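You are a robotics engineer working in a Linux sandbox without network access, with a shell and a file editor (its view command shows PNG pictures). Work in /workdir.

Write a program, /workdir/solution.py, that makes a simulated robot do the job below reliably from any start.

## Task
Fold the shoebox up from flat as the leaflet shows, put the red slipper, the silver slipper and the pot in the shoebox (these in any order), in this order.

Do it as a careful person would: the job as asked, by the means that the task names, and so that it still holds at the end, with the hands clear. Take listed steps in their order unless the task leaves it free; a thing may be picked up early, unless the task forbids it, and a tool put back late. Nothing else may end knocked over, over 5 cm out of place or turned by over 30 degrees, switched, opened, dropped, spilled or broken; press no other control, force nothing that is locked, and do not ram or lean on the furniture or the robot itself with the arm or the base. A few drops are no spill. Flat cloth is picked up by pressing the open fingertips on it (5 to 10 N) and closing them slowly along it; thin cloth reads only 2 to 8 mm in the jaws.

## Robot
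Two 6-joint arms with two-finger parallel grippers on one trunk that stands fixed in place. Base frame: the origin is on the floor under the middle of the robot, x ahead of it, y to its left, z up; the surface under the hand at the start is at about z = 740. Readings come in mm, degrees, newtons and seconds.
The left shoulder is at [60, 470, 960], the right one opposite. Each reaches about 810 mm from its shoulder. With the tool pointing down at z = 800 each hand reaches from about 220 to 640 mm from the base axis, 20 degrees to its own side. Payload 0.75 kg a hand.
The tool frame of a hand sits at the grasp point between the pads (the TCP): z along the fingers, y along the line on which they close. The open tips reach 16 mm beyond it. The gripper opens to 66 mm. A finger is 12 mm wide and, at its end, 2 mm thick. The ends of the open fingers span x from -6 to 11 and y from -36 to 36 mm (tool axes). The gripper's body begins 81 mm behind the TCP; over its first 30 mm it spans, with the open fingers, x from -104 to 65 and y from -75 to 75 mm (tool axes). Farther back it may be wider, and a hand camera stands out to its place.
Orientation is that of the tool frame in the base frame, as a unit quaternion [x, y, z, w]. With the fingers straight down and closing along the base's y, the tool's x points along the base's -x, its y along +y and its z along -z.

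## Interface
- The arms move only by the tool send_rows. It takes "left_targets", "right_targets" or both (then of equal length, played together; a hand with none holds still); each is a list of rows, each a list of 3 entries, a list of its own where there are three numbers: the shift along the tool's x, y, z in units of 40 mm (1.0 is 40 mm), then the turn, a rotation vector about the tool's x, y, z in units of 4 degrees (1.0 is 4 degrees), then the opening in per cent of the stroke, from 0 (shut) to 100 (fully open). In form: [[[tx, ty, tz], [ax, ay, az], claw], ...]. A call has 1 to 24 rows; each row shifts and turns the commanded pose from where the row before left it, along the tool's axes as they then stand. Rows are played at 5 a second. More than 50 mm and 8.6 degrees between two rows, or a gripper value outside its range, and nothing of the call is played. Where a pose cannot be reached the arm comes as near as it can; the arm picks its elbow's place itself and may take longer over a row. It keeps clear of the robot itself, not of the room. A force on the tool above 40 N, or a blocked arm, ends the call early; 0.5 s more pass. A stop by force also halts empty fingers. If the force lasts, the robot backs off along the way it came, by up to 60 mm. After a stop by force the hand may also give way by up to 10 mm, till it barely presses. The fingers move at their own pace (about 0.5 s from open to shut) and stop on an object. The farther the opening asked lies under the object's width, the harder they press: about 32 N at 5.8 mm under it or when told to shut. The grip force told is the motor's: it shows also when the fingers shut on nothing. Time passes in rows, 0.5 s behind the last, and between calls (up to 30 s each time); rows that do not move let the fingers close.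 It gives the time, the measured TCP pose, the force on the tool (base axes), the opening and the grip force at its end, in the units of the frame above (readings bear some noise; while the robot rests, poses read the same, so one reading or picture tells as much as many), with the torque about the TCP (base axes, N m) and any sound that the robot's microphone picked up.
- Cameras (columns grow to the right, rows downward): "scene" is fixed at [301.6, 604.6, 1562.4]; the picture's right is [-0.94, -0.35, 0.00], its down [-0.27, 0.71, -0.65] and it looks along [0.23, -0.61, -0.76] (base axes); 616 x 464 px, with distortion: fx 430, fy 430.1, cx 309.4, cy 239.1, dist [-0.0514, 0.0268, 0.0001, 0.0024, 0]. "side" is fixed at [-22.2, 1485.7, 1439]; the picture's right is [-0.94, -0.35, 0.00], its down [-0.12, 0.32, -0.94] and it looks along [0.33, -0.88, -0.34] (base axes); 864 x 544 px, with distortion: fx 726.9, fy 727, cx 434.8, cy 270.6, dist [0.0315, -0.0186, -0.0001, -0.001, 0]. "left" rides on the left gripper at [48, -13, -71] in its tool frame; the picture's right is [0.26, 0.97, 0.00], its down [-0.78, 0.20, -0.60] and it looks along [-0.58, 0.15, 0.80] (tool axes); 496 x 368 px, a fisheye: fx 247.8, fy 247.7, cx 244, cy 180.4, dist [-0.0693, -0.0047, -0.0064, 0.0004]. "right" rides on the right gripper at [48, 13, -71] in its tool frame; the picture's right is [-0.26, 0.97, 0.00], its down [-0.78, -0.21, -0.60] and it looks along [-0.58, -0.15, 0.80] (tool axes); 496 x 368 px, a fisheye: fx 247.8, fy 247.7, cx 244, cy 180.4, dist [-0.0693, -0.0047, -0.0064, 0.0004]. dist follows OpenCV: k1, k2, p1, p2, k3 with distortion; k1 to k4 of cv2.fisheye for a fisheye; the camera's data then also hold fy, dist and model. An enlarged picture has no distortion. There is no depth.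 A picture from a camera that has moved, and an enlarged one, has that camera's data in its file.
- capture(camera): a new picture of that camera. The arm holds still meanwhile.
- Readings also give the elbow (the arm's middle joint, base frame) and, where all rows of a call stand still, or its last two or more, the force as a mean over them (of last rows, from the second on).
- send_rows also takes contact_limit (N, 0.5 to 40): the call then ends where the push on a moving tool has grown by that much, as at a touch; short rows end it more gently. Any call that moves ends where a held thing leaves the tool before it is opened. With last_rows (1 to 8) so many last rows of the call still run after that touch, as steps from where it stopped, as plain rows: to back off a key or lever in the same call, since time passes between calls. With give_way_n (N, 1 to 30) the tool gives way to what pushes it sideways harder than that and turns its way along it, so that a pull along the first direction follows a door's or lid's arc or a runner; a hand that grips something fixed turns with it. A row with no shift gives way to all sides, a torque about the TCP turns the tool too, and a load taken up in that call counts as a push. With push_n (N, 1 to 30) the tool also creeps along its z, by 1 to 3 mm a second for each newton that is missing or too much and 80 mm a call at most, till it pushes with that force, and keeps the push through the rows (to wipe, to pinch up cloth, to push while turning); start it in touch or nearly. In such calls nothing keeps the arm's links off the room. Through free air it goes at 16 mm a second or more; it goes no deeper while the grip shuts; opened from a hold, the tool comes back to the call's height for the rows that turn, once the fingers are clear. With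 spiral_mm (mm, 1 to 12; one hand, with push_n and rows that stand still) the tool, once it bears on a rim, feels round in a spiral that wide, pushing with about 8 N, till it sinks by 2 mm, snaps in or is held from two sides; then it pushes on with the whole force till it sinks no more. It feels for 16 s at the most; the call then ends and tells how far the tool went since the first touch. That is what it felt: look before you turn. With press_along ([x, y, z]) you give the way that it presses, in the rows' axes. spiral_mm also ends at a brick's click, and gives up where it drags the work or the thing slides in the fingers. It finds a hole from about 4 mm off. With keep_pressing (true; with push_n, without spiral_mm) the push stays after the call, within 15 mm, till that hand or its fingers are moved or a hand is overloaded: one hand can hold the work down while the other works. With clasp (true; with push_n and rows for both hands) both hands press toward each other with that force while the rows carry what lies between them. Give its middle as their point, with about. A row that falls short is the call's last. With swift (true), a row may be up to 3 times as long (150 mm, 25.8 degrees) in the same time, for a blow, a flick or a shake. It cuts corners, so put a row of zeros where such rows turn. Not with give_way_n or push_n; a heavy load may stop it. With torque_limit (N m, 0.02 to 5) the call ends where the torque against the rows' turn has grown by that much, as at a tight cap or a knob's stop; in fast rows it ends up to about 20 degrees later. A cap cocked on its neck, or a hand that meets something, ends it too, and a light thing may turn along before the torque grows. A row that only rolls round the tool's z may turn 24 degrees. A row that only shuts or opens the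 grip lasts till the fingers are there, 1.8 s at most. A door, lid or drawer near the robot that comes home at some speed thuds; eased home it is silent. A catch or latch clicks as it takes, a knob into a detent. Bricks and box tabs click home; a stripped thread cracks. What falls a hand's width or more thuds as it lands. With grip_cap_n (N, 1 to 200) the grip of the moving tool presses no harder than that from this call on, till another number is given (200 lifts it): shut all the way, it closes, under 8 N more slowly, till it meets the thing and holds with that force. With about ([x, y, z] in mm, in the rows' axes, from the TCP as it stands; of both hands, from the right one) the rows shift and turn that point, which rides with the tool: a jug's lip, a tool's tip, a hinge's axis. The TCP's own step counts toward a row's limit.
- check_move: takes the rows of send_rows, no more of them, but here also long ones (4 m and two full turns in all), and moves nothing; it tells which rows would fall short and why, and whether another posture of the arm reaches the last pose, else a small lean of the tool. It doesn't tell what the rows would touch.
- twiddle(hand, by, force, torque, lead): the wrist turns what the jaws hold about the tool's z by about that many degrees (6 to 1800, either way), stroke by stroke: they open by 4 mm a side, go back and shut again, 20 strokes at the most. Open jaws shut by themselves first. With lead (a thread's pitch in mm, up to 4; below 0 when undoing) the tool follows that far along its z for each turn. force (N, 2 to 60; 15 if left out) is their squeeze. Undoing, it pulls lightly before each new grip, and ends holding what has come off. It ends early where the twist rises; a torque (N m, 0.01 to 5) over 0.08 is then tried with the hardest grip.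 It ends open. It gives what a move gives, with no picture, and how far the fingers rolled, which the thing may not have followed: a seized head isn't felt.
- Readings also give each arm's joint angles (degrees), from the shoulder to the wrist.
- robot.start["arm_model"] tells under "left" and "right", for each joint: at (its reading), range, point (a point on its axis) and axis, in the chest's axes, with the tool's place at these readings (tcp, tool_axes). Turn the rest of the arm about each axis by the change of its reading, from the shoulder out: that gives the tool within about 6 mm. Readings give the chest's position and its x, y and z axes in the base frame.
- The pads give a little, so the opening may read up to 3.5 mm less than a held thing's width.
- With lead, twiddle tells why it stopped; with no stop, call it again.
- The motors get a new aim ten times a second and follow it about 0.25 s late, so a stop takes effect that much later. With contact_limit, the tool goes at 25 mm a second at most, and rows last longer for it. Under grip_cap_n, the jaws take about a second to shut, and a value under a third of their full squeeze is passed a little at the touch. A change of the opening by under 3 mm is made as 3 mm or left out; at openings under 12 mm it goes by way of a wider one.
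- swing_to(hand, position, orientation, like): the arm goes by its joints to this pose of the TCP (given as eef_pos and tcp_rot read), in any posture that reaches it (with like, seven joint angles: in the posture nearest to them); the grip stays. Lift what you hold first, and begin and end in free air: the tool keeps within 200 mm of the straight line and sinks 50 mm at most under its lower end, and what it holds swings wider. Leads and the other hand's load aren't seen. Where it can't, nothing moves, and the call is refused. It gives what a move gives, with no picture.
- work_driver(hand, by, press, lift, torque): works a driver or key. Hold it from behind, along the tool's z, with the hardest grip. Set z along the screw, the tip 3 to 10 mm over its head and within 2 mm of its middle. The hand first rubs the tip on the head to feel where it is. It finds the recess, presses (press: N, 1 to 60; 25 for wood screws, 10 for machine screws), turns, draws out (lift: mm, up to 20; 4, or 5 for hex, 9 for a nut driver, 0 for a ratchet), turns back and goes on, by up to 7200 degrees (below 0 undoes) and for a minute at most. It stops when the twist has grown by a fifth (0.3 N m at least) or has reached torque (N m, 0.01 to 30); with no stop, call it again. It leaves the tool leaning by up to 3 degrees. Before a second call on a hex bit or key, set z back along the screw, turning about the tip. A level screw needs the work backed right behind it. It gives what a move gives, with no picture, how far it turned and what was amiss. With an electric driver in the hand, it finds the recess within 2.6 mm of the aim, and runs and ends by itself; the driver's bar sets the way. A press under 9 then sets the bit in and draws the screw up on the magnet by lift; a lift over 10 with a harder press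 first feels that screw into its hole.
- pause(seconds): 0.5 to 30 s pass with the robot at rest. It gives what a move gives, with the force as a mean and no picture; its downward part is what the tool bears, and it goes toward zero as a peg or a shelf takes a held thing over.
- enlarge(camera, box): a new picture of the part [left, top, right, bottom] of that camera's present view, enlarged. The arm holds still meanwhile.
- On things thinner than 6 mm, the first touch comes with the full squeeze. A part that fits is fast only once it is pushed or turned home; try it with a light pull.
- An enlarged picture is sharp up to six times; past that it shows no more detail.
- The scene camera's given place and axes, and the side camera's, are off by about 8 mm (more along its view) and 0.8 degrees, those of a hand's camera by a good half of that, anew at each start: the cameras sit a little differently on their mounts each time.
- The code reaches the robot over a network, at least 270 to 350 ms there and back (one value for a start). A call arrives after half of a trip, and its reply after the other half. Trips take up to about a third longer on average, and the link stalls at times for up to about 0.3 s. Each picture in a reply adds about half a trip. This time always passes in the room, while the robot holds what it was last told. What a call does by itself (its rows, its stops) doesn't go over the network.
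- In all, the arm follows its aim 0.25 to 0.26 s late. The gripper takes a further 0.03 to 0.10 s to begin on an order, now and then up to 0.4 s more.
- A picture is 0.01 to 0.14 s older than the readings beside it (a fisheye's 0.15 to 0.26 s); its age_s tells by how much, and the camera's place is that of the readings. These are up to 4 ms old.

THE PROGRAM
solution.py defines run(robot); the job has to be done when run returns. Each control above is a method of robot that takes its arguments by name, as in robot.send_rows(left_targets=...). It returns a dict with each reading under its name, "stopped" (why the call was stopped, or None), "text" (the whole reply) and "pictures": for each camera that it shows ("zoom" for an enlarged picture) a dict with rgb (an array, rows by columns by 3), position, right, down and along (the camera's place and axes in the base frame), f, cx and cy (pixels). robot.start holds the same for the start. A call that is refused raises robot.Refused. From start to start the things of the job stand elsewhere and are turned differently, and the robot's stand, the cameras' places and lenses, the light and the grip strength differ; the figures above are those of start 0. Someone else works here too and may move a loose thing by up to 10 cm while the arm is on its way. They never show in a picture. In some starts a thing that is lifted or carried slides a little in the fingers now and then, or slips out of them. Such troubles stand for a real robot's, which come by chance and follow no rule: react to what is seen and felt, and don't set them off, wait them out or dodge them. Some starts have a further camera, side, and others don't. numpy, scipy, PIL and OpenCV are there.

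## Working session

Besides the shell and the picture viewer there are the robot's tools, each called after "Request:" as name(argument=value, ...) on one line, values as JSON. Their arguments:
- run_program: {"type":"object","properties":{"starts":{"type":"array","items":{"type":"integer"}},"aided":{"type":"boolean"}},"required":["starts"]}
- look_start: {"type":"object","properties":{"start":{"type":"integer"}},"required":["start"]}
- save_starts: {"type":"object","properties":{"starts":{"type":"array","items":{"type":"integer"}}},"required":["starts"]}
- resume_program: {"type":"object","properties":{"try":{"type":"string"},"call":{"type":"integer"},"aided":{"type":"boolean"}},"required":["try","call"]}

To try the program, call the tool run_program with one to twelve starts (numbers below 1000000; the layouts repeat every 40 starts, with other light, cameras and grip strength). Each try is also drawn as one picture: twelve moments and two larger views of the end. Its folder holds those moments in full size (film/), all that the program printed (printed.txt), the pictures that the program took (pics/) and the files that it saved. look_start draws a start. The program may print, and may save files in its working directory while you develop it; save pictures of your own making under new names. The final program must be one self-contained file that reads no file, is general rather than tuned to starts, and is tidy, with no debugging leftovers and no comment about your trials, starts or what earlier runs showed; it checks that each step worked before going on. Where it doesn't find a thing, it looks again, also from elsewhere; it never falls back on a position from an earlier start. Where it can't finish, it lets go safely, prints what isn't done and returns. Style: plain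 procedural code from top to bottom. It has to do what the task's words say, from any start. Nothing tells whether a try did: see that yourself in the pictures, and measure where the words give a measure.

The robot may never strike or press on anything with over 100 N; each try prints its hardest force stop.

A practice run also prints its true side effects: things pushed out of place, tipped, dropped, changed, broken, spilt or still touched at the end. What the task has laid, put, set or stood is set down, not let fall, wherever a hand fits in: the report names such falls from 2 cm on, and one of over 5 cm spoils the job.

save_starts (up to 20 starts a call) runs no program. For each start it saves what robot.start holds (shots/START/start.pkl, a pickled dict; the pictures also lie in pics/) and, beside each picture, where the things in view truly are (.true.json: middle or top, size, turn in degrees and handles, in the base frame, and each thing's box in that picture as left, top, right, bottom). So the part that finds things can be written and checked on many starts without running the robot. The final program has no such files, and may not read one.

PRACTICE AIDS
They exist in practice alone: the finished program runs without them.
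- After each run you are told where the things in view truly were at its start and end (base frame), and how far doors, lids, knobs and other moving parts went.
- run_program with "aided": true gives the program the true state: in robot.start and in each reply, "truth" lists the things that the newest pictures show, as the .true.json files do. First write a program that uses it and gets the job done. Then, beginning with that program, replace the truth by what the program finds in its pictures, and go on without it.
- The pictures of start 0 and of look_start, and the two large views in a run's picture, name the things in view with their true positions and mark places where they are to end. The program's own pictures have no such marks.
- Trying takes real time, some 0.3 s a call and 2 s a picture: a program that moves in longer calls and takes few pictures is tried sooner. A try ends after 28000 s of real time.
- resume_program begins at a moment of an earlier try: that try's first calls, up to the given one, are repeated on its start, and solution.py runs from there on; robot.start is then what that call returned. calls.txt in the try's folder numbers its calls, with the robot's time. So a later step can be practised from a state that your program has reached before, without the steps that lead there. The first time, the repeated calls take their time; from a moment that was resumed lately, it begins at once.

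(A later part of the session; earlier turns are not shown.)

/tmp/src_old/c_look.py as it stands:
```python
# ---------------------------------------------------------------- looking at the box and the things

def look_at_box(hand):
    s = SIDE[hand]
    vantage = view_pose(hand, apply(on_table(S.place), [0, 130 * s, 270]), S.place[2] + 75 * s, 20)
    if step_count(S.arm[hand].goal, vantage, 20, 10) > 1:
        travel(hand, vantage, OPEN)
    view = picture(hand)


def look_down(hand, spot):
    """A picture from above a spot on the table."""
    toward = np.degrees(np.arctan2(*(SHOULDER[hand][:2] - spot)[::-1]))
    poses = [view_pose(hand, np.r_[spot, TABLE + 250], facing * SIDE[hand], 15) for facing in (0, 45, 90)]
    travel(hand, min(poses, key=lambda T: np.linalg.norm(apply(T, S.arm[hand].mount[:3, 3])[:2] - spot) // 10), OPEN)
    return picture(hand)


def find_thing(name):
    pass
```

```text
truly, at the end (base frame, mm): shoebox middle [373.0, -3.0, 741.0], turned -86.0 degrees; red slipper middle [371.0, 48.0, 760.0], turned 95.0 degrees; shoebox inside top [377.0, -2.0, 742.0], turned -86.0 degrees; silver slipper middle [373.0, -17.0, 760.0], turned -86.0 degrees; pot middle [380.0, -69.0, 761.0], turned -99.0 degrees; shoebox right wall top middle [381.0, -106.0, 798.0], turned to 87.9 degrees (shut 90.0, open 0.0); shoebox left wall top middle [365.0, 101.0, 798.0], turned to 88.6 degrees (shut 90.0, open 0.0); shoebox right front ear middle [340.0, -109.0, 768.0], turned to 89.6 degrees (shut 90.0, open 0.0); shoebox right outer wall middle [382.0, -108.0, 770.0], turned to 89.5 degrees (shut 90.0, open 0.0); shoebox left outer wall middle [365.0, 103.0, 770.0], turned to 89.5 degrees (shut 90.0, open 0.0); shoebox right inner wall middle [381.0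, -103.0, 770.0], turned to 91.4 degrees (shut 90.0, open 0.0); shoebox left front ear middle [324.0, 98.0, 768.0], turned to 89.6 degrees (shut 90.0, open 0.0); shoebox left inner wall middle [366.0, 98.0, 770.0], turned to 90.7 degrees (shut 90.0, open 0.0); shoebox left back ear middle [407.0, 104.0, 768.0], turned to 89.6 degrees (shut 90.0, open 0.0); shoebox right back ear middle [423.0, -103.0, 768.0], turned to 89.6 degrees (shut 90.0, open 0.0); shoebox front wall middle [297.0, -8.0, 770.0], turned to 89.6 degrees (shut 90.0, open 0.0)
truly, parts that move: shoebox left front ear turns from 90 (shut) to 0 (open) degrees: 0 at the start, -73 to 160 on the way, 89.6 at the end; shoebox left outer wall turns from 90 (shut) to 0 (open) degrees: 0 at the start, -0.1 to 90.4 on the way, 89.5 at the end; shoebox left wall top turns from 90 (shut) to 0 (open) degrees: 0 at the start, 0 to 103.8 on the way, 88.6 at the end; shoebox left inner wall turns from 90 (shut) to 0 (open) degrees: 0 at the start, -0.1 to 106.1 on the way, 90.7 at the end; shoebox right front ear turns from 90 (shut) to 0 (open) degrees: 0 at the start, -73 to 159.3 on the way, 89.6 at the end; shoebox front wall turns from 90 (shut) to 0 (open) degrees: 0 at the start, 0 to 162.4 on the way, 89.6 at the end; shoebox left back ear turns from 90 (shut) to 0 (open) degrees: 0 at the start, -74.4 to 158.5 on the way, 89.6 at the end; shoebox right outer wall turns from 90 (shut) to 0 (open) degrees: 0 at the start, -0.1 to 90.4 on the way, 89.5 at the end

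start 2006: the program ran to its end; ended at 793 s after 360 calls; force stops 0; side effects: none; picture: runs/062_start2006/film.png
truly, at the start (base frame, mm): shoebox middle [429.0, -33.0, 741.0], turned -78.0 degrees; red slipper middle [361.0, 340.0, 758.0], turned -59.0 degrees; shoebox inside top [433.0, -32.0, 742.0], turned -78.0 degrees; silver slipper middle [346.0, -316.0, 758.0], turned 115.0 degrees; pot middle [558.0, -292.0, 759.0], turned -90.0 degrees; shoebox left front ear middle [299.0, 80.0, 741.0], turned to 0.0 degrees (shut 90.0, open 0.0); shoebox left outer wall middle [401.0, 98.0, 741.0], turned to 0.0 degrees (shut 90.0, open 0.0); shoebox left wall top middle [394.0, 128.0, 741.0], turned to 0.0 degrees (shut 90.0, open 0.0); shoebox left inner wall middle [388.0, 158.0, 741.0], turned to 0.0 degrees (shut 90.0, open 0.0); shoebox front wall middle [326.0, -55.0, 741.0], turned to 0.0 degrees (shut 90.0, open 0.0); shoebox right front ear middle [356.0, -189.0, 741.0], turned to 0.0 degrees (shut 90.0, open 0.0); shoebox right inner wall middle [469.0, -225.0, 741.0], turned to 0.0 degrees (shut 90.0, open 0.0); shoebox right wall top middle [463.0, -195.0, 741.0], turned to 0.0 degrees (shut 90.0, open 0.0); shoebox right outer wall middle [457.0, -165.0, 741.0], turned to 0.0 degrees (shut 90.0, open 0.0); shoebox left back ear middle [501.0, 123.0, 741.0], turned to 0.0 degrees (shut 90.0, open 0.0); shoebox back wall middle [531.0, -12.0, 741.0], turned to 0.0 degrees (shut 90.0, open 0.0)
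truly, at the end (base frame, mm): shoebox middle [365.0, 2.0, 741.0], turned -82.0 degrees; red slipper middle [356.0, 49.0, 760.0], turned -82.0 degrees; shoebox inside top [369.0, 2.0, 742.0], turned -82.0 degrees; silver slipper middle [367.0, -14.0, 760.0], turned 98.0 degrees; pot middle [377.0, -70.0, 761.0], turned -91.0 degrees; shoebox left wall top middle [350.0, 104.0, 798.0], turned to 88.2 degrees (shut 90.0, open 0.0); shoebox right wall top middle [379.0, -101.0, 798.0], turned to 88.6 degrees (shut 90.0, open 0.0); shoebox left outer wall middle [350.0, 107.0, 770.0], turned to 89.5 degrees (shut 90.0, open 0.0); shoebox left back ear middle [392.0, 110.0, 768.0], turned to 89.6 degrees (shut 90.0, open 0.0); shoebox left inner wall middle [351.0, 101.0, 770.0], turned to 91.0 degrees (shut 90.0, open 0.0); shoebox right front ear middle [338.0, -107.0, 768.0], turned to 89.6 degrees (shut 90.0, open 0.0); shoebox left front ear middle [309.0, 98.0, 768.0], turned to 89.6 degrees (shut 90.0, open 0.0); shoebox right outer wall middle [380.0, -103.0, 770.0], turned to 89.5 degrees (shut 90.0, open 0.0); shoebox right inner wall middle [379.0, -98.0, 770.0], turned to 90.7 degrees (shut 90.0, open 0.0); shoebox right back ear middle [421.0, -95.0, 768.0], turned to 89.6 degrees (shut 90.0, open 0.0); shoebox front wall middle [289.0, -9.0, 770.0], turned to 89.4 degrees (shut 90.0, open 0.0)
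truly, parts that move: shoebox left front ear turns from 90 (shut) to 0 (open) degrees: 0 at the start, -72.6 to 159.9 on the way, 89.6 at the end; shoebox left outer wall turns from 90 (shut) to 0 (open) degrees: 0 at the start, -0.1 to 90.4 on the way, 89.5 at the end; shoebox left wall top turns from 90 (shut) to 0 (open) degrees: 0 at the start, 0 to 101.8 on the way, 88.2 at the end; shoebox left inner wall turns from 90 (shut) to 0 (open) degrees: 0 at the start, 0 to 106 on the way, 91 at the end; shoebox front wall turns from 90 (shut) to 0 (open) degrees: 0 at the start, 0 to 162.1 on the way, 89.4 at the end; shoebox right front ear turns from 90 (shut) to 0 (open) degrees: 0 at the start, -72.6 to 160 on the way, 89.6 at the end; shoebox right inner wall turns from 90 (shut) to 0 (open) degrees: 0 at the start, 0 to 97.8 on the way, 90.7 at the end; shoebox right wall top turns from 90 (shut) to 0 (open) degrees: 0 at the start, 0 to 103.8 on the way, 88.6 at the end

start 2007: the program ran to its end; ended at 801 s after 353 calls; force stops 0; side effects: none; picture: runs/062_start2007/film.png
truly, at the start (base frame, mm): shoebox middle [440.0, -29.0, 741.0], turned -71.0 degrees; red slipper middle [443.0, 341.0, 758.0], turned 146.0 degrees; shoebox inside top [444.0, -27.0, 742.0], turned -71.0 degrees; silver slipper middle [363.0, -265.0, 758.0], turned -103.0 degrees; pot middle [585.0, -291.0, 759.0], turned -83.0 degrees; shoebox right front ear middle [387.0, -192.0, 741.0], turned to 0.0 degrees (shut 90.0, open 0.0); shoebox left front ear middle [299.0, 69.0, 741.0], turned to 0.0 degrees (shut 90.0, open 0.0); shoebox left outer wall middle [397.0, 99.0, 741.0], turned to 0.0 degrees (shut 90.0, open 0.0); shoebox left wall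 top middle [387.0, 128.0, 741.0], turned to 0.0 degrees (shut 90.0, open 0.0); shoebox left inner wall middle [378.0, 157.0, 741.0], turned to 0.0 degrees (shut 90.0, open 0.0); shoebox front wall middle [341.0, -62.0, 741.0], turned to 0.0 degrees (shut 90.0, open 0.0); shoebox right wall top middle [494.0, -185.0, 741.0], turned to 0.0 degrees (shut 90.0, open 0.0); shoebox right inner wall middle [503.0, -214.0, 741.0], turned to 0.0 degrees (shut 90.0, open 0.0); shoebox right outer wall middle [484.0, -156.0, 741.0], turned to 0.0 degrees (shut 90.0, open 0.0); shoebox left back ear middle [494.0, 135.0, 741.0], turned to 0.0 degrees (shut 90.0, open 0.0); shoebox right back ear middle [582.0, -126.0, 741.0], turned to 0.0 degrees (shut 90.0, open 0.0)
truly, at the end (base frame, mm): shoebox middle [358.0, -17.0, 741.0], turned -84.0 degrees; red slipper middle [355.0, 35.0, 760.0], turned 96.0 degrees; shoebox inside top [362.0, -16.0, 742.0], turned -84.0 degrees; silver slipper middle [359.0, -34.0, 760.0], turned -84.0 degrees; pot middle [364.0, -83.0, 761.0], turned -87.0 degrees; shoebox right wall top middle [370.0, -120.0, 798.0], turned to 88.7 degrees (shut 90.0, open 0.0); shoebox right front ear middle [328.0, -124.0, 768.0], turned to 89.6 degrees (shut 90.0, open 0.0); shoebox right outer wall middle [370.0, -122.0, 770.0], turned to 89.5 degrees (shut 90.0, open 0.0); shoebox right inner wall middle [369.0, -117.0, 770.0], turned to 90.5 degrees (shut 90.0, open 0.0); shoebox left wall top middle [347.0, 86.0, 798.0], turned to 89.2 degrees (shut 90.0, open 0.0); shoebox right back ear middle [411.0, -115.0, 768.0], turned to 89.6 degrees (shut 90.0, open 0.0); shoebox left outer wall middle [347.0, 89.0, 770.0], turned to 89.5 degrees (shut 90.0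, open 0.0); shoebox left back ear middle [389.0, 91.0, 768.0], turned to 89.6 degrees (shut 90.0, open 0.0); shoebox left inner wall middle [348.0, 83.0, 770.0], turned to 90.1 degrees (shut 90.0, open 0.0); shoebox left front ear middle [306.0, 82.0, 768.0], turned to 89.6 degrees (shut 90.0, open 0.0); shoebox front wall middle [283.0, -25.0, 770.0], turned to 89.4 degrees (shut 90.0, open 0.0)
truly, parts that move: shoebox right front ear turns from 90 (shut) to 0 (open) degrees: 0 at the start, -72.8 to 160 on the way, 89.6 at the end; shoebox left front ear turns from 90 (shut) to 0 (open) degrees: 0 at the start, -72.8 to 159.6 on the way, 89.6 at the end; shoebox left outer wall turns from 90 (shut) to 0 (open) degrees: 0 at the start, -0.1 to 90.4 on the way, 89.5 at the end; shoebox left wall top turns from 90 (shut) to 0 (open) degrees: 0 at the start, 0 to 104.1 on the way, 89.2 at the end; shoebox left inner wall turns from 90 (shut) to 0 (open) degrees: 0 at the start, 0 to 95.9 on the way, 90.1 at the end; shoebox front wall turns from 90 (shut) to 0 (open) degrees: 0 at the start, 0 to 162.3 on the way, 89.4 at the end; shoebox right wall top turns from 90 (shut) to 0 (open) degrees: 0 at the start, 0 to 101.2 on the way, 88.7 at the end; shoebox right inner wall turns from 90 (shut) to 0 (open) degrees: 0 at the start, 0 to 105.8 on the way, 90.5 at the end

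start 2008: the program ran to its end; ended at 891 s after 399 calls; force stops 1, the hardest at 40 N; side effects: none; picture: runs/062_start2008/film.png
truly, at the start (base frame, mm): shoebox middle [434.0, -37.0, 741.0], turned -63.0 degrees; red slipper middle [361.0, 325.0, 758.0], turned 12.0 degrees; shoebox inside top [438.0, -35.0, 742.0], turned -63.0 degrees; silver slipper middle [445.0, -330.0, 758.0], turned -157.0 degrees; pot middle [583.0, -286.0, 759.0], turned -98.0 degrees; shoebox left wall top middle [360.0, 111.0, 741.0], turned to 0.0 degrees (shut 90.0, open 0.0); shoebox left outer wall middle [374.0, 83.0, 741.0], turned to 0.0 degrees (shut 90.0, open 0.0); shoebox left inner wall middle [346.0, 138.0, 741.0], turned to 0.0 degrees (shut 90.0, open 0.0); shoebox left back ear middle [464.0, 132.0, 741.0], turned to 0.0 degrees (shut 90.0, open 0.0); shoebox right front ear middle [404.0, -206.0, 741.0], turned to 0.0 degrees (shut 90.0, open 0.0); shoebox front wall middle [341.0, -84.0, 741.0], turned to 0.0 degrees (shut 90.0, open 0.0); shoebox left front ear middle [280.0, 40.0, 741.0], turned to 0.0 degrees (shut 90.0, open 0.0); shoebox right outer wall middle [495.0, -157.0, 741.0], turned to 0.0 degrees (shut 90.0, open 0.0); shoebox right wall top middle [509.0, -185.0, 741.0], turned to 0.0 degrees (shut 90.0, open 0.0); shoebox back wall middle [528.0, 10.0, 741.0], turned to 0.0 degrees (shut 90.0, open 0.0); shoebox right inner wall middle [522.0, -212.0, 741.0], turned to 0.0 degrees (shut 90.0, open 0.0)
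truly, at the end (base frame, mm): shoebox middle [371.0, 0.0, 741.0], turned -81.0 degrees; red slipper middle [362.0, 51.0, 760.0], turned 102.0 degrees; shoebox inside top [375.0, 1.0, 742.0], turned -81.0 degrees; silver slipper middle [373.0, -15.0, 760.0], turned -80.0 degrees; pot middle [383.0, -67.0, 761.0], turned -99.0 degrees; shoebox left wall top middle [355.0, 103.0, 798.0], turned to 88.2 degrees (shut 90.0, open 0.0); shoebox right wall top middle [387.0, -102.0, 798.0], turned to 88.0 degrees (shut 90.0, open 0.0); shoebox right front ear middle [346.0, -109.0, 768.0], turned to 89.6 degrees (shut 90.0, open 0.0); shoebox left outer wall middle [354.0, 105.0, 770.0], turned to 89.5 degrees (shut 90.0, open 0.0); shoebox right outer wall middle [388.0, -104.0, 770.0], turned to 89.5 degrees (shut 90.0, open 0.0); shoebox left back ear middle [396.0, 109.0, 768.0], turned to 89.6 degrees (shut 90.0, open 0.0); shoebox left inner wall middle [355.0, 100.0, 770.0], turned to 91.1 degrees (shut 90.0, open 0.0); shoebox right inner wall middle [387.0, -99.0, 770.0], turned to 91.2 degrees (shut 90.0, open 0.0); shoebox left front ear middle [313.0, 96.0, 768.0], turned to 89.6 degrees (shut 90.0, open 0.0); shoebox right back ear middle [428.0, -95.0, 768.0], turned to 89.6 degrees (shut 90.0, open 0.0); shoebox front wall middle [296.0, -12.0, 770.0], turned to 89.4 degrees (shut 90.0, open 0.0)
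truly, parts that move: shoebox left wall top turns from 90 (shut) to 0 (open) degrees: 0 at the start, 0 to 103.8 on the way, 88.2 at the end; shoebox left outer wall turns from 90 (shut) to 0 (open) degrees: 0 at the start, -0.1 to 90.4 on the way, 89.5 at the end; shoebox left inner wall turns from 90 (shut) to 0 (open) degrees: 0 at the start, 0 to 105.8 on the way, 91.1 at the end; shoebox left back ear turns from 90 (shut) to 0 (open) degrees: 0 at the start, -74.7 to 157.6 on the way, 89.6 at the end; shoebox right front ear turns from 90 (shut) to 0 (open) degrees: 0 at the start, -72.6 to 159.5 on the way, 89.6 at the end; shoebox front wall turns from 90 (shut) to 0 (open) degrees: 0 at the start, 0 to 162.2 on the way, 89.4 at the end; shoebox left front ear turns from 90 (shut) to 0 (open) degrees: 0 at the start, -72.6 to 160.1 on the way, 89.6 at the end; shoebox right outer wall turns from 90 (shut) to 0 (open) degrees: 0 at the start, -0.1 to 90.4 on the way, 89.5 at the end

start 2009: the program ran to its end; ended at 790 s after 353 calls; force stops 0; side effects: none; picture: runs/062_start2009/film.png
truly, at the start (base frame, mm): shoebox middle [409.0, -12.0, 741.0], turned -71.0 degrees; red slipper middle [370.0, 296.0, 758.0], turned 107.0 degrees; shoebox inside top [412.0, -11.0, 742.0], turned -71.0 degrees; silver slipper middle [459.0, -271.0, 758.0], turned 96.0 degrees; pot middle [565.0, -285.0, 759.0], turned -93.0 degrees; shoebox left outer wall middle [365.0, 115.0, 741.0], turned to 0.0 degrees (shut 90.0, open 0.0); shoebox left wall top middle [355.0, 145.0, 741.0], turned to 0.0 degrees (shut 90.0, open 0.0); shoebox left front ear middle [267.0, 85.0, 741.0], turned to 0.0 degrees (shut 90.0, open 0.0); shoebox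 left inner wall middle [346.0, 173.0, 741.0], turned to 0.0 degrees (shut 90.0, open 0.0); shoebox front wall middle [310.0, -46.0, 741.0], turned to 0.0 degrees (shut 90.0, open 0.0); shoebox left back ear middle [462.0, 152.0, 741.0], turned to 0.0 degrees (shut 90.0, open 0.0); shoebox right front ear middle [355.0, -175.0, 741.0], turned to 0.0 degrees (shut 90.0, open 0.0); shoebox back wall middle [508.0, 22.0, 741.0], turned to 0.0 degrees (shut 90.0, open 0.0); shoebox right inner wall middle [471.0, -197.0, 741.0], turned to 0.0 degrees (shut 90.0, open 0.0); shoebox right wall top middle [462.0, -168.0, 741.0], turned to 0.0 degrees (shut 90.0, open 0.0); shoebox right outer wall middle [452.0, -139.0, 741.0], turned to 0.0 degrees (shut 90.0, open 0.0)
truly, at the end (base frame, mm): shoebox middle [373.0, -5.0, 741.0], turned -84.0 degrees; red slipper middle [369.0, 45.0, 760.0], turned 98.0 degrees; shoebox inside top [377.0, -5.0, 742.0], turned -84.0 degrees; silver slipper middle [376.0, -20.0, 760.0], turned 97.0 degrees; pot middle [381.0, -78.0, 761.0], turned -95.0 degrees; shoebox right wall top middle [384.0, -108.0, 798.0], turned to 89.3 degrees (shut 90.0, open 0.0); shoebox left wall top middle [362.0, 98.0, 798.0], turned to 87.4 degrees (shut 90.0, open 0.0); shoebox right front ear middle [342.0, -112.0, 768.0], turned to 89.6 degrees (shut 90.0, open 0.0); shoebox right outer wall middle [384.0, -111.0, 770.0], turned to 89.5 degrees (shut 90.0, open 0.0); shoebox right inner wall middle [383.0, -105.0, 770.0], turned to 90.0 degrees (shut 90.0, open 0.0); shoebox left outer wall middle [362.0, 100.0, 770.0], turned to 89.5 degrees (shut 90.0, open 0.0); shoebox left inner wall middle [362.0, 95.0, 770.0], turned to 91.8 degrees (shut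 90.0, open 0.0); shoebox left front ear middle [320.0, 94.0, 768.0], turned to 89.6 degrees (shut 90.0, open 0.0); shoebox left back ear middle [404.0, 102.0, 768.0], turned to 89.6 degrees (shut 90.0, open 0.0); shoebox right back ear middle [425.0, -104.0, 768.0], turned to 89.6 degrees (shut 90.0, open 0.0); shoebox front wall middle [297.0, -13.0, 770.0], turned to 90.3 degrees (shut 90.0, open 0.0)
truly, parts that move: shoebox left outer wall turns from 90 (shut) to 0 (open) degrees: 0 at the start, -0.1 to 90.4 on the way, 89.5 at the end; shoebox left wall top turns from 90 (shut) to 0 (open) degrees: 0 at the start, 0 to 103.8 on the way, 87.4 at the end; shoebox left front ear turns from 90 (shut) to 0 (open) degrees: 0 at the start, -73 to 160.5 on the way, 89.6 at the end; shoebox left inner wall turns from 90 (shut) to 0 (open) degrees: 0 at the start, -0.1 to 106.5 on the way, 91.8 at the end; shoebox front wall turns from 90 (shut) to 0 (open) degrees: 0 at the start, 0 to 162.4 on the way, 90.3 at the end; shoebox left back ear turns from 90 (shut) to 0 (open) degrees: 0 at the start, -73.5 to 158.8 on the way, 89.6 at the end; shoebox right front ear turns from 90 (shut) to 0 (open) degrees: 0 at the start, -73 to 159.1 on the way, 89.6 at the end; shoebox back wall turns from 90 (shut) to 0 (open) degrees: 0 at the start, 0 to 162.8 on the way, 89.4 at the end
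```

```bash
cd /workdir; ls runs/062_start2000/ runs/062_start2000/film; ls runs/062_start2000/pics | wc -l; cat runs/062_start2000/printed.txt; wc -l src/*.py
```

```text
runs/062_start2000/:
calls.txt
film
film.png
pics
printed.txt
solution.py

runs/062_start2000/film:
00_0s.png
01_34s.png
02_100s.png
03_128s.png
04_182s.png
05_262s.png
06_368s.png
07_509s.png
08_704s.png
09_823s.png
10_963s.png
11_1093s.png
206
Not done: putting the pot in it. The pot is no longer where it was.
  368 src/a_base.py
  398 src/b_see.py
  254 src/c_look.py
  207 src/d_fold.py
  147 src/e_plan.py
  150 src/f_pack.py
  122 src/g_run.py
 1646 total
```

```bash
cd /workdir; cat src/f_pack.py src/g_run.py
```

```text
# ---------------------------------------------------------------- moving the things

GRIP_FORCE, GRIP_HEIGHT, HOVER = 14, 7.0, 75.0
LEANS = [(along, across) for along in (0, -12, 12, -24, 24) for across in (0, -8, 8, -16, 16)]


def carry_path(start, end, lean):
    """Tool poses at the table's level between two grips (x, y, turn), the fingers leaning along and across the thing."""
    along, across = np.tan(np.radians(lean))
    z = TABLE + GRIP_HEIGHT + 15 * abs(across)
    return np.array([tool_pose([x, y, z], heading(turn) * along + heading(turn + 90) * across - W, heading(turn + 90))
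                     for x, y, turn in np.linspace(start, end, 12)])


def in_box_frame(points):
    return (points - S.place[:2]) @ about_z(np.radians(S.place[2]))[:2, :2]


def inside_walls(points):
    """How far points lie inside the walls of the folded box."""
    return ([HALF_WIDTH, EAR_HINGE] - abs(in_box_frame(points))).min(-1)


def grips_on(name):
    """The grips (x, y, turn) that a thing allows, each with the room that its open fingertips have."""
    thing, grips = S.things[name], []
    for turn in np.arange(0, 360, 20) if name == 'pot' else thing.turn + np.array([0, 180]):
        across, choices = heading(turn + 90)[:2], []
        for aside in (0, -7, 7):
            tips = thing.centre + np.outer(aside + np.array([-35, 35]), across)
            room = [distance_to(other, tips).min() - 7 for other in S.things.values() if other is not thing]
            if S.folds['front'] > 70:
                room.append((inside_walls(tips) * np.sign(inside_walls(thing.centre))).min() - 3)
            choices.append((np.r_[thing.centre + aside * across, turn], min(15, *room) - 0.6 * abs(aside)))
        grips.append(max(choices, key=lambda choice: choice[1]))
    return grips


def plan_carry(name, spot, end_turn):
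    """The hand, the first and the last grip and the lean with which a thing is best brought to the spot."""
    best = (-np.inf,)
    for grip, room in grips_on(name):
        for change in [0] if end_turn is None else (end_turn - grip[2] + 90) % 180 - 90 + np.array([0, -180, 180]):
            for lean in LEANS:
                plan = grip, np.r_[spot, grip[2] + change], lean
                worth = room - np.abs(lean) @ [0.25, 0.8] - 0.01 * abs(change)
                if worth + 15 > best[0]:
                    path = carry_path(*plan)
                    poses = np.array([path[0], path[-1], *(shifted(T, W * HOVER) for T in path)])
                    for hand in HANDS:
                        reach = slack(hand, poses).min()
                        best = max(best, (worth + min(reach, 15) + 3 * min(reach, 0), hand, *plan), key=lambda plan: plan[0])
    return best[1:]


def hover_over(name, spot, end_turn):
    """Bring a hand over a thing and see that it is still there. Gives the hand and its path to the spot."""
    hand, start, end, lean = plan_carry(name, spot, end_turn)
    park(OTHER[hand])
    travel(hand, carry_path(start, end, lean)[0], OPEN, HOVER)
    thing = spot_things(picture(hand)).get(name)
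    if thing:
        change = np.r_[thing.centre - S.things[name].centre, 0 if name == 'pot' else (thing.turn - start[2] + 90) % 180 - 90]
        if abs(change).max() < 20:
            return hand, carry_path(start + change, end, lean)
    raise Halted(f'the {name} is no longer where it was')


def carry(name, spot, end_turn, floor, height):
    """Pick a thing up, carry it at this height and set it down at the spot."""
    hand, path = hover_over(name, spot, end_turn)
    end = shifted(path[-1], W * floor)

    def holding(*waypoints, **options):
        move(hand, *waypoints, persist=0, **options)
        if opening(hand) < 18:
            raise Halted(f'the {name} is not in the jaws')

    try:
        move(hand, way(shifted(path[0], W * 55)), way(path[0]), mm=10)
        if astray(hand) > 8:
            raise Halted(f'the fingers do not get round the {name}')
        holding(way(jaws=0), wait=2, grip_cap_n=GRIP_FORCE)
        holding(way(shifted(path[0], W * height)), mm=12)
        holding(*(way(shifted(T, W * height)) for T in path[1:]), mm=25, degrees=8)
        holding(way(shifted(end, W * 10)), mm=12)
        holding(way(end, force=-2 * W), mm=4, wait=1)
        S.things[name].centre = np.array(spot)
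    except Halted:
        with suppress(Halted):
            if S.arm[hand].jaws == 0:
                holding(way(), wait=3)
                move(hand, way(shifted(S.arm[hand].goal, W * (end[2, 3] - S.arm[hand].goal[2, 3]))), mm=6, contact_limit=10)
        raise
    finally:
        let_go(hand, min(OPEN, opening(hand) + 10))


def work_area(steps):
    """A map of how far each point lies from where the box and the fingers will go."""
    place, points = S.place, []
    for k, step in enumerate(steps):
        stations = [place]
        if not suits(step, place):
            stations = route(place, best_place(steps[k:], place), step.rim)
        place = stations[-1]
        points += [apply(on_table(station), step.rim) for station in stations]
        points += [apply(on_table(place), way_to.reach) for way_to in step.options]
    cells = (np.concatenate(points)[:, :2] - [MAP_X, MAP_Y]) / CELL
    area = cv2.fillConvexPoly(np.zeros(MAP_SHAPE, np.uint8), cv2.convexHull(np.int32(cells[:, ::-1].round())), 1)
    return distance_transform_edt(1 - area) * CELL


def set_aside(name, away):
    """Move a thing off the work area, if it lies there."""
    thing, points = find_thing(name), map_points()
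    if away[distance_to(thing, points) < 0].min() > 25:
        return
    clear = [distance_to(other, points) - 35 for other in S.things.values() if other is not thing]
    room = np.min([away - 45, S.inside_table - 30, S.off_leaflet - 40, points[..., 0] - 230, *clear], 0) - thing.length / 2
    reach = 530 - np.linalg.norm((points - SHOULDER['left' if thing.centre[1] > 0 else 'right'])[..., :2], axis=-1)
    cost = np.linalg.norm(points[..., :2] - thing.centre, axis=-1) - 20 * np.minimum(0, np.minimum(room, reach))
    carry(name, points.reshape(-1, 3)[cost.argmin(), :2], None, 0, 48)


def clear_table(steps):
    survey(steps)
    away = work_area(steps)
    for name in THINGS:
        attempt(set_aside, name, away)


def packing_slots():
    """Each thing's v in the box and its turn there: the slippers side by side, the pot in the end nearest to it."""
    along = {name: in_box_frame(thing.centre)[1] for name, thing in S.things.items()}
    side = np.sign(along['pot'])
    far, near = sorted(SLIPPERS, key=lambda name: along[name] * side)
    return {far: (-52 * side, 0), near: (13 * side, 0), 'pot': (67 * side, 90)}


def shows_in_box(name):
    return inside_walls(find_thing(name).centre) >= 15


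def put_in(name, v, turn):
    """Set a thing down in the box. One that has slipped into it is laid right, if the fingers have room."""
    if not shows_in_box(name) or max(room for _, room in grips_on(name)) > -2:
        carry(name, apply(on_table(S.place), [0, v, 0])[:2], S.place[2] + turn, CARD, 70)
        if not shows_in_box(name):
            raise Halted(f'the {name} has not landed in the shoebox')
# ---------------------------------------------------------------- the job

def attempt(action, *arguments, tries=6):
    """Do an action. Where it halts, let go, take the hands away and begin it anew."""
    for _ in range(tries):
        try:
            return action(*arguments)
        except Halted as halt:
            reason = str(halt)
            S.caution += 8 * ('out of reach' in reason)
            for hand in sorted(HANDS, key=lambda hand: S.arm[hand].force[2] < -10):
                let_go(hand, 30 * (S.arm[hand].force[2] > -10))
            for hand in HANDS:
                park(hand)
            S.box_seen = False
    raise Stuck(reason)


def see_box(step):
    """Look at the box with the hand that does this step, the other one out of the way."""
    hand = best_option(step).hand
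    park(OTHER[hand])
    look_at_box(hand)


def place_box(steps):
    """See to it that the box lies where the first of the steps can be done."""
    for _ in range(4):
        if not S.box_seen:
            see_box(steps[0])
        if suits(steps[0], S.place):
            return
        drag_box(best_place(steps, S.place))
        S.box_seen = False
    raise Halted(f'the shoebox does not come within reach for {steps[0].name}')


def is_done(step):
    return all(low <= S.folds[name] <= high for name, (low, high) in step.bounds.items())


def do_step(steps):
    """Do the first of the steps while the other hand holds the box down, and look whether it has worked."""
    step = steps[0]
    if not S.box_seen:
        see_box(step)
        clear_table(steps)
    place_box(steps)
    way_to = best_option(step)
    hand, holder = way_to.hand, OTHER[way_to.hand]
    if S.arm[hand].force.any():
        park(hand)
    press_on({holder: way_to.pin}, PIN_FORCE)
    look_at_box(hand)
    if step_count(S.arm[holder].goal, on_table(S.place) @ way_to.pin, 20, 10) > 1:
        raise Halted('the shoebox has moved')
    for _ in range(2):
        if not is_done(step):
            S.doubt = step.part
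            step.act(hand, step.across)
            S.folds.update(step.result)
            look_at_box(hand)
    if not is_done(step):
        raise Halted(f'{step.name} does not stay folded')


def pack(step, name, slot):
    """Put a thing in the box, which is brought within reach first while it is still empty."""
    see_box(step)
    if all(inside_walls(thing.centre) < 0 for thing in S.things.values()):
        survey([step])
        place_box([step])
    put_in(name, *slot)


def things_outside(step, names):
    """Those of the things that a fresh look does not show in the box."""
    see_box(step)
    outside = list(names)
    for name in names:
        with suppress(Stuck):
            if shows_in_box(name):
                outside.remove(name)
    return outside


def run(robot):
    begin(robot)
    folded, outside, troubles = False, THINGS, []
    try:
        views = attempt(calibrate)
        map_table(views)
        mask_fingers(views)
        glimpses = [spot_things(view) for view in views]
        for name in THINGS:
            attempt(find_thing, name, glimpses)

        steps = all_steps()
        clear_table(steps)
        for k in range(len(steps) - 1):
            attempt(do_step, steps[k:])
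        folded = True

        slots = packing_slots()
        outside = list(slots)
        for _ in range(2):
            for name in outside:
                try:
                    attempt(pack, steps[-1], name, slots[name], tries=8)
                except Stuck as trouble:
                    troubles.append(str(trouble))
            outside = attempt(things_outside, steps[-1], slots)
            if not outside:
                break
    except Stuck as trouble:
        troubles.append(str(trouble))

    for hand in HANDS:
        park(hand)
    if outside:
        to_do = ([] if folded else ['folding the shoebox']) + [f'putting the {name} in it' for name in outside]
        print(f'Not done: {", ".join(to_do)}.', *(f'{trouble.capitalize()}.' for trouble in troubles))
```

View /workdir/runs/062_start2000/film.png

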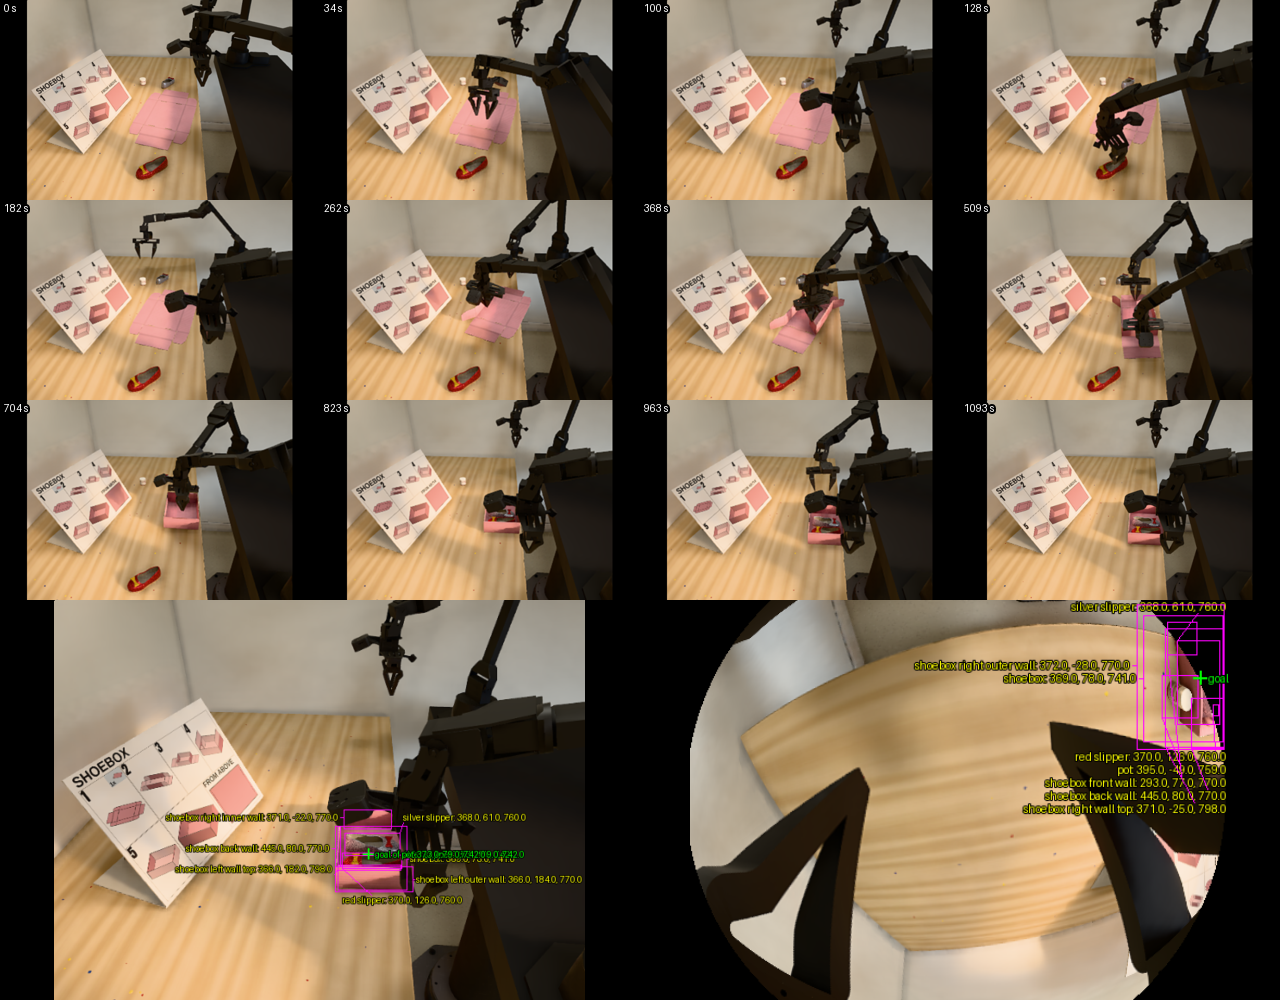

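```bash
cd /workdir; cat src/c_look.py
```

```text
# ---------------------------------------------------------------- looking for the things

SLIPPERS = ('red slipper', 'silver slipper')
THINGS = SLIPPERS + ('pot',)
# One side of a slipper's rim from toe to heel, and points on its toe cap: along it, across it and up.
SLIPPER_RIM = [(-60, 3, 12), (-55, 11, 12), (-47, 17, 12), (-36, 21, 13), (-22, 23, 16), (-10, 21, 20), (0, 19, 21),
               (12, 17, 24), (25, 15, 27), (38, 12, 30), (50, 8, 33), (58, 3, 35)]
TOE_CAP = [(-52, 5, 16), (-44, 12, 18), (-26, 14, 22), (-25, 4, 25)]


def shape_of(name):
    """A thing's size, points on it as it shows from above, points just beside it, and the score of a full match."""
    if name == 'pot':
        ring = np.array([heading(a) for a in range(0, 360, 30)])
        lid, beside = np.r_[ring * 15, ring[::2] * 8] + W * 39, ring * 23 + W * 39
        return SimpleNamespace(length=37, width=37, on=lid, off=beside, turns=[0], full=1.0)
    rim, cap = (np.r_[half, np.multiply(half, [1, -1, 1])] for half in (SLIPPER_RIM, TOE_CAP))
    outward = np.c_[rim[:, 0] - rim[:, 0].clip(-38, 46), rim[:, 1], 0 * rim[:, 2]]
    beside = rim + 9 * outward / np.linalg.norm(outward, axis=1, keepdims=True)
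    return SimpleNamespace(length=127, width=52, on=np.r_[rim, cap], off=beside, turns=range(0, 360, 10), full=0.85)


SHAPES = {name: shape_of(name) for name in THINGS}


def grid(*axes):
    return np.stack(np.meshgrid(*axes, indexing='ij'), -1).reshape(-1, len(axes))


def busy_map(view):
    """How sharply the brightness changes at each pixel."""
    grey = view.light.mean(-1)
    return np.hypot(cv2.Sobel(grey, cv2.CV_32F, 1, 0), cv2.Sobel(grey, cv2.CV_32F, 0, 1)) / 8


def off_walls(view):
    """The pixels that no standing part of the box covers, nor the unfinished blank where glare shows it white."""
    mask = np.ones(view.lit.shape, np.uint8)
    for name, T in panel_frames(S.place, S.folds).items():
        if abs(T[2, 2]) < 0.9 or view.glare > 0.5 and S.folds['left outer'] < 45:
            outline = PANELS[name].outline
            for pixel in pixels(view, apply(T, grid(*map(np.arange, outline.min(0), outline.max(0) + 1, [3] * 3)))):
                cv2.circle(mask, pixel.astype(int).tolist(), 6, 0, -1)
    return mask


def thing_evidence(view, table):
    """For each thing, how much each pixel looks like it. Colours are taken against that of the wood."""
    place = pixels(view, table)
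    place = place[(sample(S.arm[view.camera].clear_view & view.lit, place) > 0.99) & (sample(view.magenta, place) < 0.1)]
    if len(place) < 20:
        return {}
    red, green, blue = (view.light[..., k] - np.median(sample(view.light[..., k], place)) for k in range(3))
    busy = busy_map(view)
    busy = ramp(cv2.GaussianBlur(busy, (0, 0), 0.8) - np.median(sample(busy, place)), 0.01, 0.05)
    near_red = cv2.dilate(ramp(red - green, 0.3, 0.7), disc(3))
    pink = view.light @ [1, -2, 1] + max(0, -np.median(sample(view.magenta, place)) - 0.15)
    pale = ramp(blue - green, 0.08, 0.17) * ramp(pink, 0.18, 0.08)
    return {'red slipper': np.maximum(busy * near_red, ramp(red - green, 0.9, 1.2)),
            'silver slipper': np.maximum(busy, pale) * (1 - 0.7 * near_red) * ramp(red - green, 0.7, 0.3),
            'pot': pale * ramp(green, -0.5, -0.2)}


def match_shape(view, evidence, shape, poses):
    """How well the shape fits at each of the poses (x, y, turn). What cannot be seen counts against it."""
    clear = S.arm[view.camera].clear_view & cv2.dilate(np.uint8(view.lit), disc(12))

    def mean_at(points, unseen):
        flat = (poses[:, :2] @ [1, 1j])[:, None] + np.exp(1j * np.radians(poses[:, 2:])) * (points[:, :2] @ [1, 1j])
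        points = np.stack([flat.real, flat.imag, TABLE + points[:, 2] + 0 * flat.real], -1)
        values = sample(cv2.GaussianBlur(np.where(clear, evidence, unseen), (0, 0), 0.8), pixels(view, points), unseen)
        return np.where(on_map(S.off_leaflet, cast(view.pose[:3, 3], points)) > 0, values, unseen).mean(1)

    return mean_at(shape.on, 0.0) - 0.7 * mean_at(shape.off, 0.7)


def spot_things(view):
    """The things that show in a hand's picture."""
    offsets = grid(*[np.arange(-330, 331, 6.0)] * 2)
    spots = view.pose[:2, 3] + offsets[np.hypot(*offsets.T) < 0.9 * (view.pose[2, 3] - TABLE)]
    spots = spots[(on_map(S.inside_table, spots) > 5) & (on_map(S.off_leaflet, spots) > 10)]
    table, free, found = np.c_[spots, np.full(len(spots), TABLE)], off_walls(view), {}
    for name, evidence in thing_evidence(view, table).items():
        shape, evidence = SHAPES[name], evidence * free
        nearby = cv2.blur(evidence * S.arm[view.camera].clear_view, (41, 41) if name in SLIPPERS else (15, 15))
        likely = spots[np.argsort(-sample(nearby, pixels(view, table + W * shape.on[:, 2].mean())))[:900]]
        poses = np.c_[np.repeat(likely, len(shape.turns), 0), np.tile(shape.turns, len(likely))]
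        for size in (2, 0.7, 0):
            scores = match_shape(view, evidence, shape, poses)
            best = poses[scores.argmax()]
            poses = best + size * grid(*[np.arange(-3, 4)] * 3)
        found[name] = SimpleNamespace(centre=best[:2], turn=best[2], length=shape.length, width=shape.width,
                                      score=scores.max() / shape.full)
    least = 0.62 + 0.16 * view.glare
    return {name: thing for name, thing in found.items()
            if thing.score > least and not any(other.score > thing.score and overlap(thing, other) for other in found.values())}


def distance_to(thing, points):
    """How far points lie from a thing's outline."""
    axis, half = heading(thing.turn)[:2], (thing.length - thing.width) / 2
    offset = points[..., :2] - thing.centre
    return np.linalg.norm(offset - np.clip(offset @ axis, -half, half)[..., None] * axis, axis=-1) - thing.width / 2


def overlap(thing, other):
    return min(distance_to(other, thing.centre), distance_to(thing, other.centre)) < 5


def look_down(spot, choice):
    """A picture from above a spot on the table, taken by the hand on that side in its best, second or third pose."""
    hand = 'left' if spot[1] > 0 else 'right'
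    poses = [view_pose(hand, np.r_[spot, TABLE + 250], facing * SIDE[hand], 15) for facing in (0, 45, 90)]
    poses.sort(key=lambda T: np.linalg.norm(apply(T, S.arm[hand].mount[:3, 3])[:2] - spot) // 10)
    park(OTHER[hand])
    travel(hand, poses[choice], OPEN)
    return picture(hand)


def find_thing(name, glimpses=()):
    """Look for a thing where it was last seen or glimpsed, and then all over the table, till it shows straight below."""
    glimpsed = sorted((things[name] for things in glimpses if name in things), key=lambda thing: -thing.score)
    spots = [S.things[name].centre] * 3 if name in S.things else [thing.centre for thing in glimpsed]
    tour = grid(np.arange(250.0, 600, 110), np.arange(-600.0, 601, 150))
    tour = tour[(on_map(S.inside_table, tour) > 0) & (on_map(S.off_leaflet, tour) > 40)]
    spots += sorted(tour, key=lambda spot: np.linalg.norm(spot - (spots[0] if spots else S.place[:2])))
    visited = []
    while spots:
        spot = spots.pop(0)
        visits = sum(np.linalg.norm(spot - other) < 30 for other in visited)
        if visits < 3:
            visited.append(spot)
            thing = spot_things(look_down(spot, visits)).get(name)
            if thing and np.linalg.norm(thing.centre - spot) < 40:
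                S.things[name] = thing
                return thing
            if thing:
                spots.insert(0, thing.centre)
    raise Stuck(f'the {name} is not to be seen')


# ---------------------------------------------------------------- looking at the box

# Where a hand looks at its own end of the box from, given as for the calibration.
VANTAGES = ((0, 140, 280, 75, 20, 0), (-110, 150, 250, 75, 20, 15), (90, 190, 260, 75, 25, -15))


def picture_of_box(hand, vantage):
    u, v, height, facing, lean, side_lean = vantage
    s = SIDE[hand]
    pose = view_pose(hand, apply(on_table(S.place), [u, v * s, height]), S.place[2] + facing * s, lean, side_lean * s)
    if step_count(S.arm[hand].goal, pose, 20, 10) > 1:
        travel(hand, pose, OPEN)
    view = picture(hand)
    view.lit = view.lit & (S.arm[hand].clear_view > 0)
    return view


def has_clicked():
    """Whether both tabs of the end wall in work have clicked home."""
    return S.heard.count('click') >= 2


def with_angles(part, angles):
    """The folds with a part at these angles: a wall's or an ear's one, or an end's outer wall and the bend at its top."""
    folds = {**S.folds, part: angles[0]}
    if part in WALL_NAME.values():
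        folds.update({f'{hand} {part} ear': np.interp(angles[0], [60, 85], [0, EAR_SPLAY]) for hand in HANDS})
    if 'outer' in part:
        folds.update({part.replace('outer', name): angles[1] / 2 for name in ('top', 'inner')})
    return folds


def scan_part(views, part):
    """Set a part to the angles at which the box best covers the pink, and its raised edges lie on sharp lines."""
    cell, size, evidence = 1.5, 400, []
    table = np.c_[S.place[:2] + (grid(*[np.arange(size)] * 2) - size // 2) * cell, np.full(size * size, TABLE)]
    for view in views:
        pink = pink_at(view, table) * (on_map(S.off_leaflet, table) > 0)
        sharp = (ramp(cv2.GaussianBlur(busy_map(view), (0, 0), 1.2), 0.02, 0.09) - 0.3) * S.arm[view.camera].clear_view
        evidence.append((view, pink.reshape(size, size) * cell ** 2, sharp))
    edged = part.replace('outer', 'inner')

    def agreement(angles):
        folds = with_angles(part, angles)
        marks = apply(panel_frames(S.place, folds)[edged], MARKS[edged][:, 0])
        marks = marks[marks[:, 2] > TABLE + 25]
        return sum((pink * shadow(view.pose[:3, 3], S.place, folds, cell, size)).sum()
                   + 20 * sample(sharp, pixels(view, marks)).sum() for view, pink, sharp in evidence)

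    if 'outer' in part:
        choices = grid(np.arange(0, 121, 7.5), np.arange(0, 181, 20))
    else:
        choices = grid(np.arange(-45 if 'ear' in part else 0, 131, 3))
    for step in (3, 1, 0):
        best = max(choices, key=agreement)
        changes = grid(*[np.arange(-2, 3), np.arange(-4, 5, 2)][:len(best)])
        choices = np.clip(best + step * changes, -50 * ('ear' in part), 180)
    if 'outer' in part and 70 < best[0] < 106 and (best[1] > 130 or has_clicked()):
        best = 90, 180
    S.folds = with_angles(part, best)


def fit_box(view):
    """Fit the box's place and its standing walls and ears to its outline. Gives the share of the outline that fits."""
    hand, eye = view.camera, view.pose[:3, 3]
    free = [name for name in ('front', 'back', f'{hand} front ear', f'{hand} back ear') if abs(S.folds[name]) > 20]
    spread = np.r_[8, 8, 3, np.full(len(free), 0.7 if S.folds[f'{hand} outer'] > 75 else 3)]
    chosen = outline_marks(eye, S.place, S.folds)

    def state(x):
        return S.place + x[:3], {**S.folds, **{name: S.folds[name] + change for name, change in zip(free, x[3:])}}

    def project(x):
        return pixels(view, np.concatenate([apply(T, chosen[name]) for name, T in faces(eye, *state(x)).items()]))

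    x, _, visible, matched = fit_edges(view, project, spread, (10, 7, 5, 3, 3))
    S.place, S.folds = state(x)
    return matched.sum() / max(40, visible.sum())


def read_box(views, expected, part):
    """Find the angles of the part in doubt and the box's place by turns. Gives the share of the outline that fits."""
    upright = {wall: 90 for wall in WALL_NAME.values() if expected[wall] > 75}
    for _ in range(2):
        S.folds = {**expected, **upright}
        if part:
            scan_part(views, part)
        share = fit_box(views[0])
    return share


def look_at_box(hand):
    """Find where the box lies and how the part in doubt stands. If that is not as expected, look from two more sides."""
    part = S.doubt if S.doubt and not S.doubt.startswith(OTHER[hand]) else None
    expected = dict(S.folds)
    for shift, turn in ((0, 0) if part else (50, 12), (130, 30), (130, 30), (400, 60), (50, 12)):
        views, before = [picture_of_box(hand, VANTAGES[0])], S.place
        if shift:
            wider = [picture('scene'), picture_of_box(hand, VANTAGES[1])] if shift > 200 else []
            S.place = search_box(views + wider, S.place, expected, shift, turn)[0]
        share = read_box(views, expected, part)
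        surprise = max(abs(S.folds[name] - expected[name]) for name in expected) > 15
        if part and (share < 0.75 or surprise or 'outer' in part and not has_clicked()):
            share = read_box(views + [picture_of_box(hand, vantage) for vantage in VANTAGES[1:]], expected, part)
        if share > 0.65 and np.linalg.norm((S.place - before) * [1, 1, 3]) < 45:
            S.doubt, S.box_seen = None if part else S.doubt, True
            return
        if share < 0.4:
            S.place = before
    S.folds = expected
    raise Halted('the shoebox is not to be made out')
```

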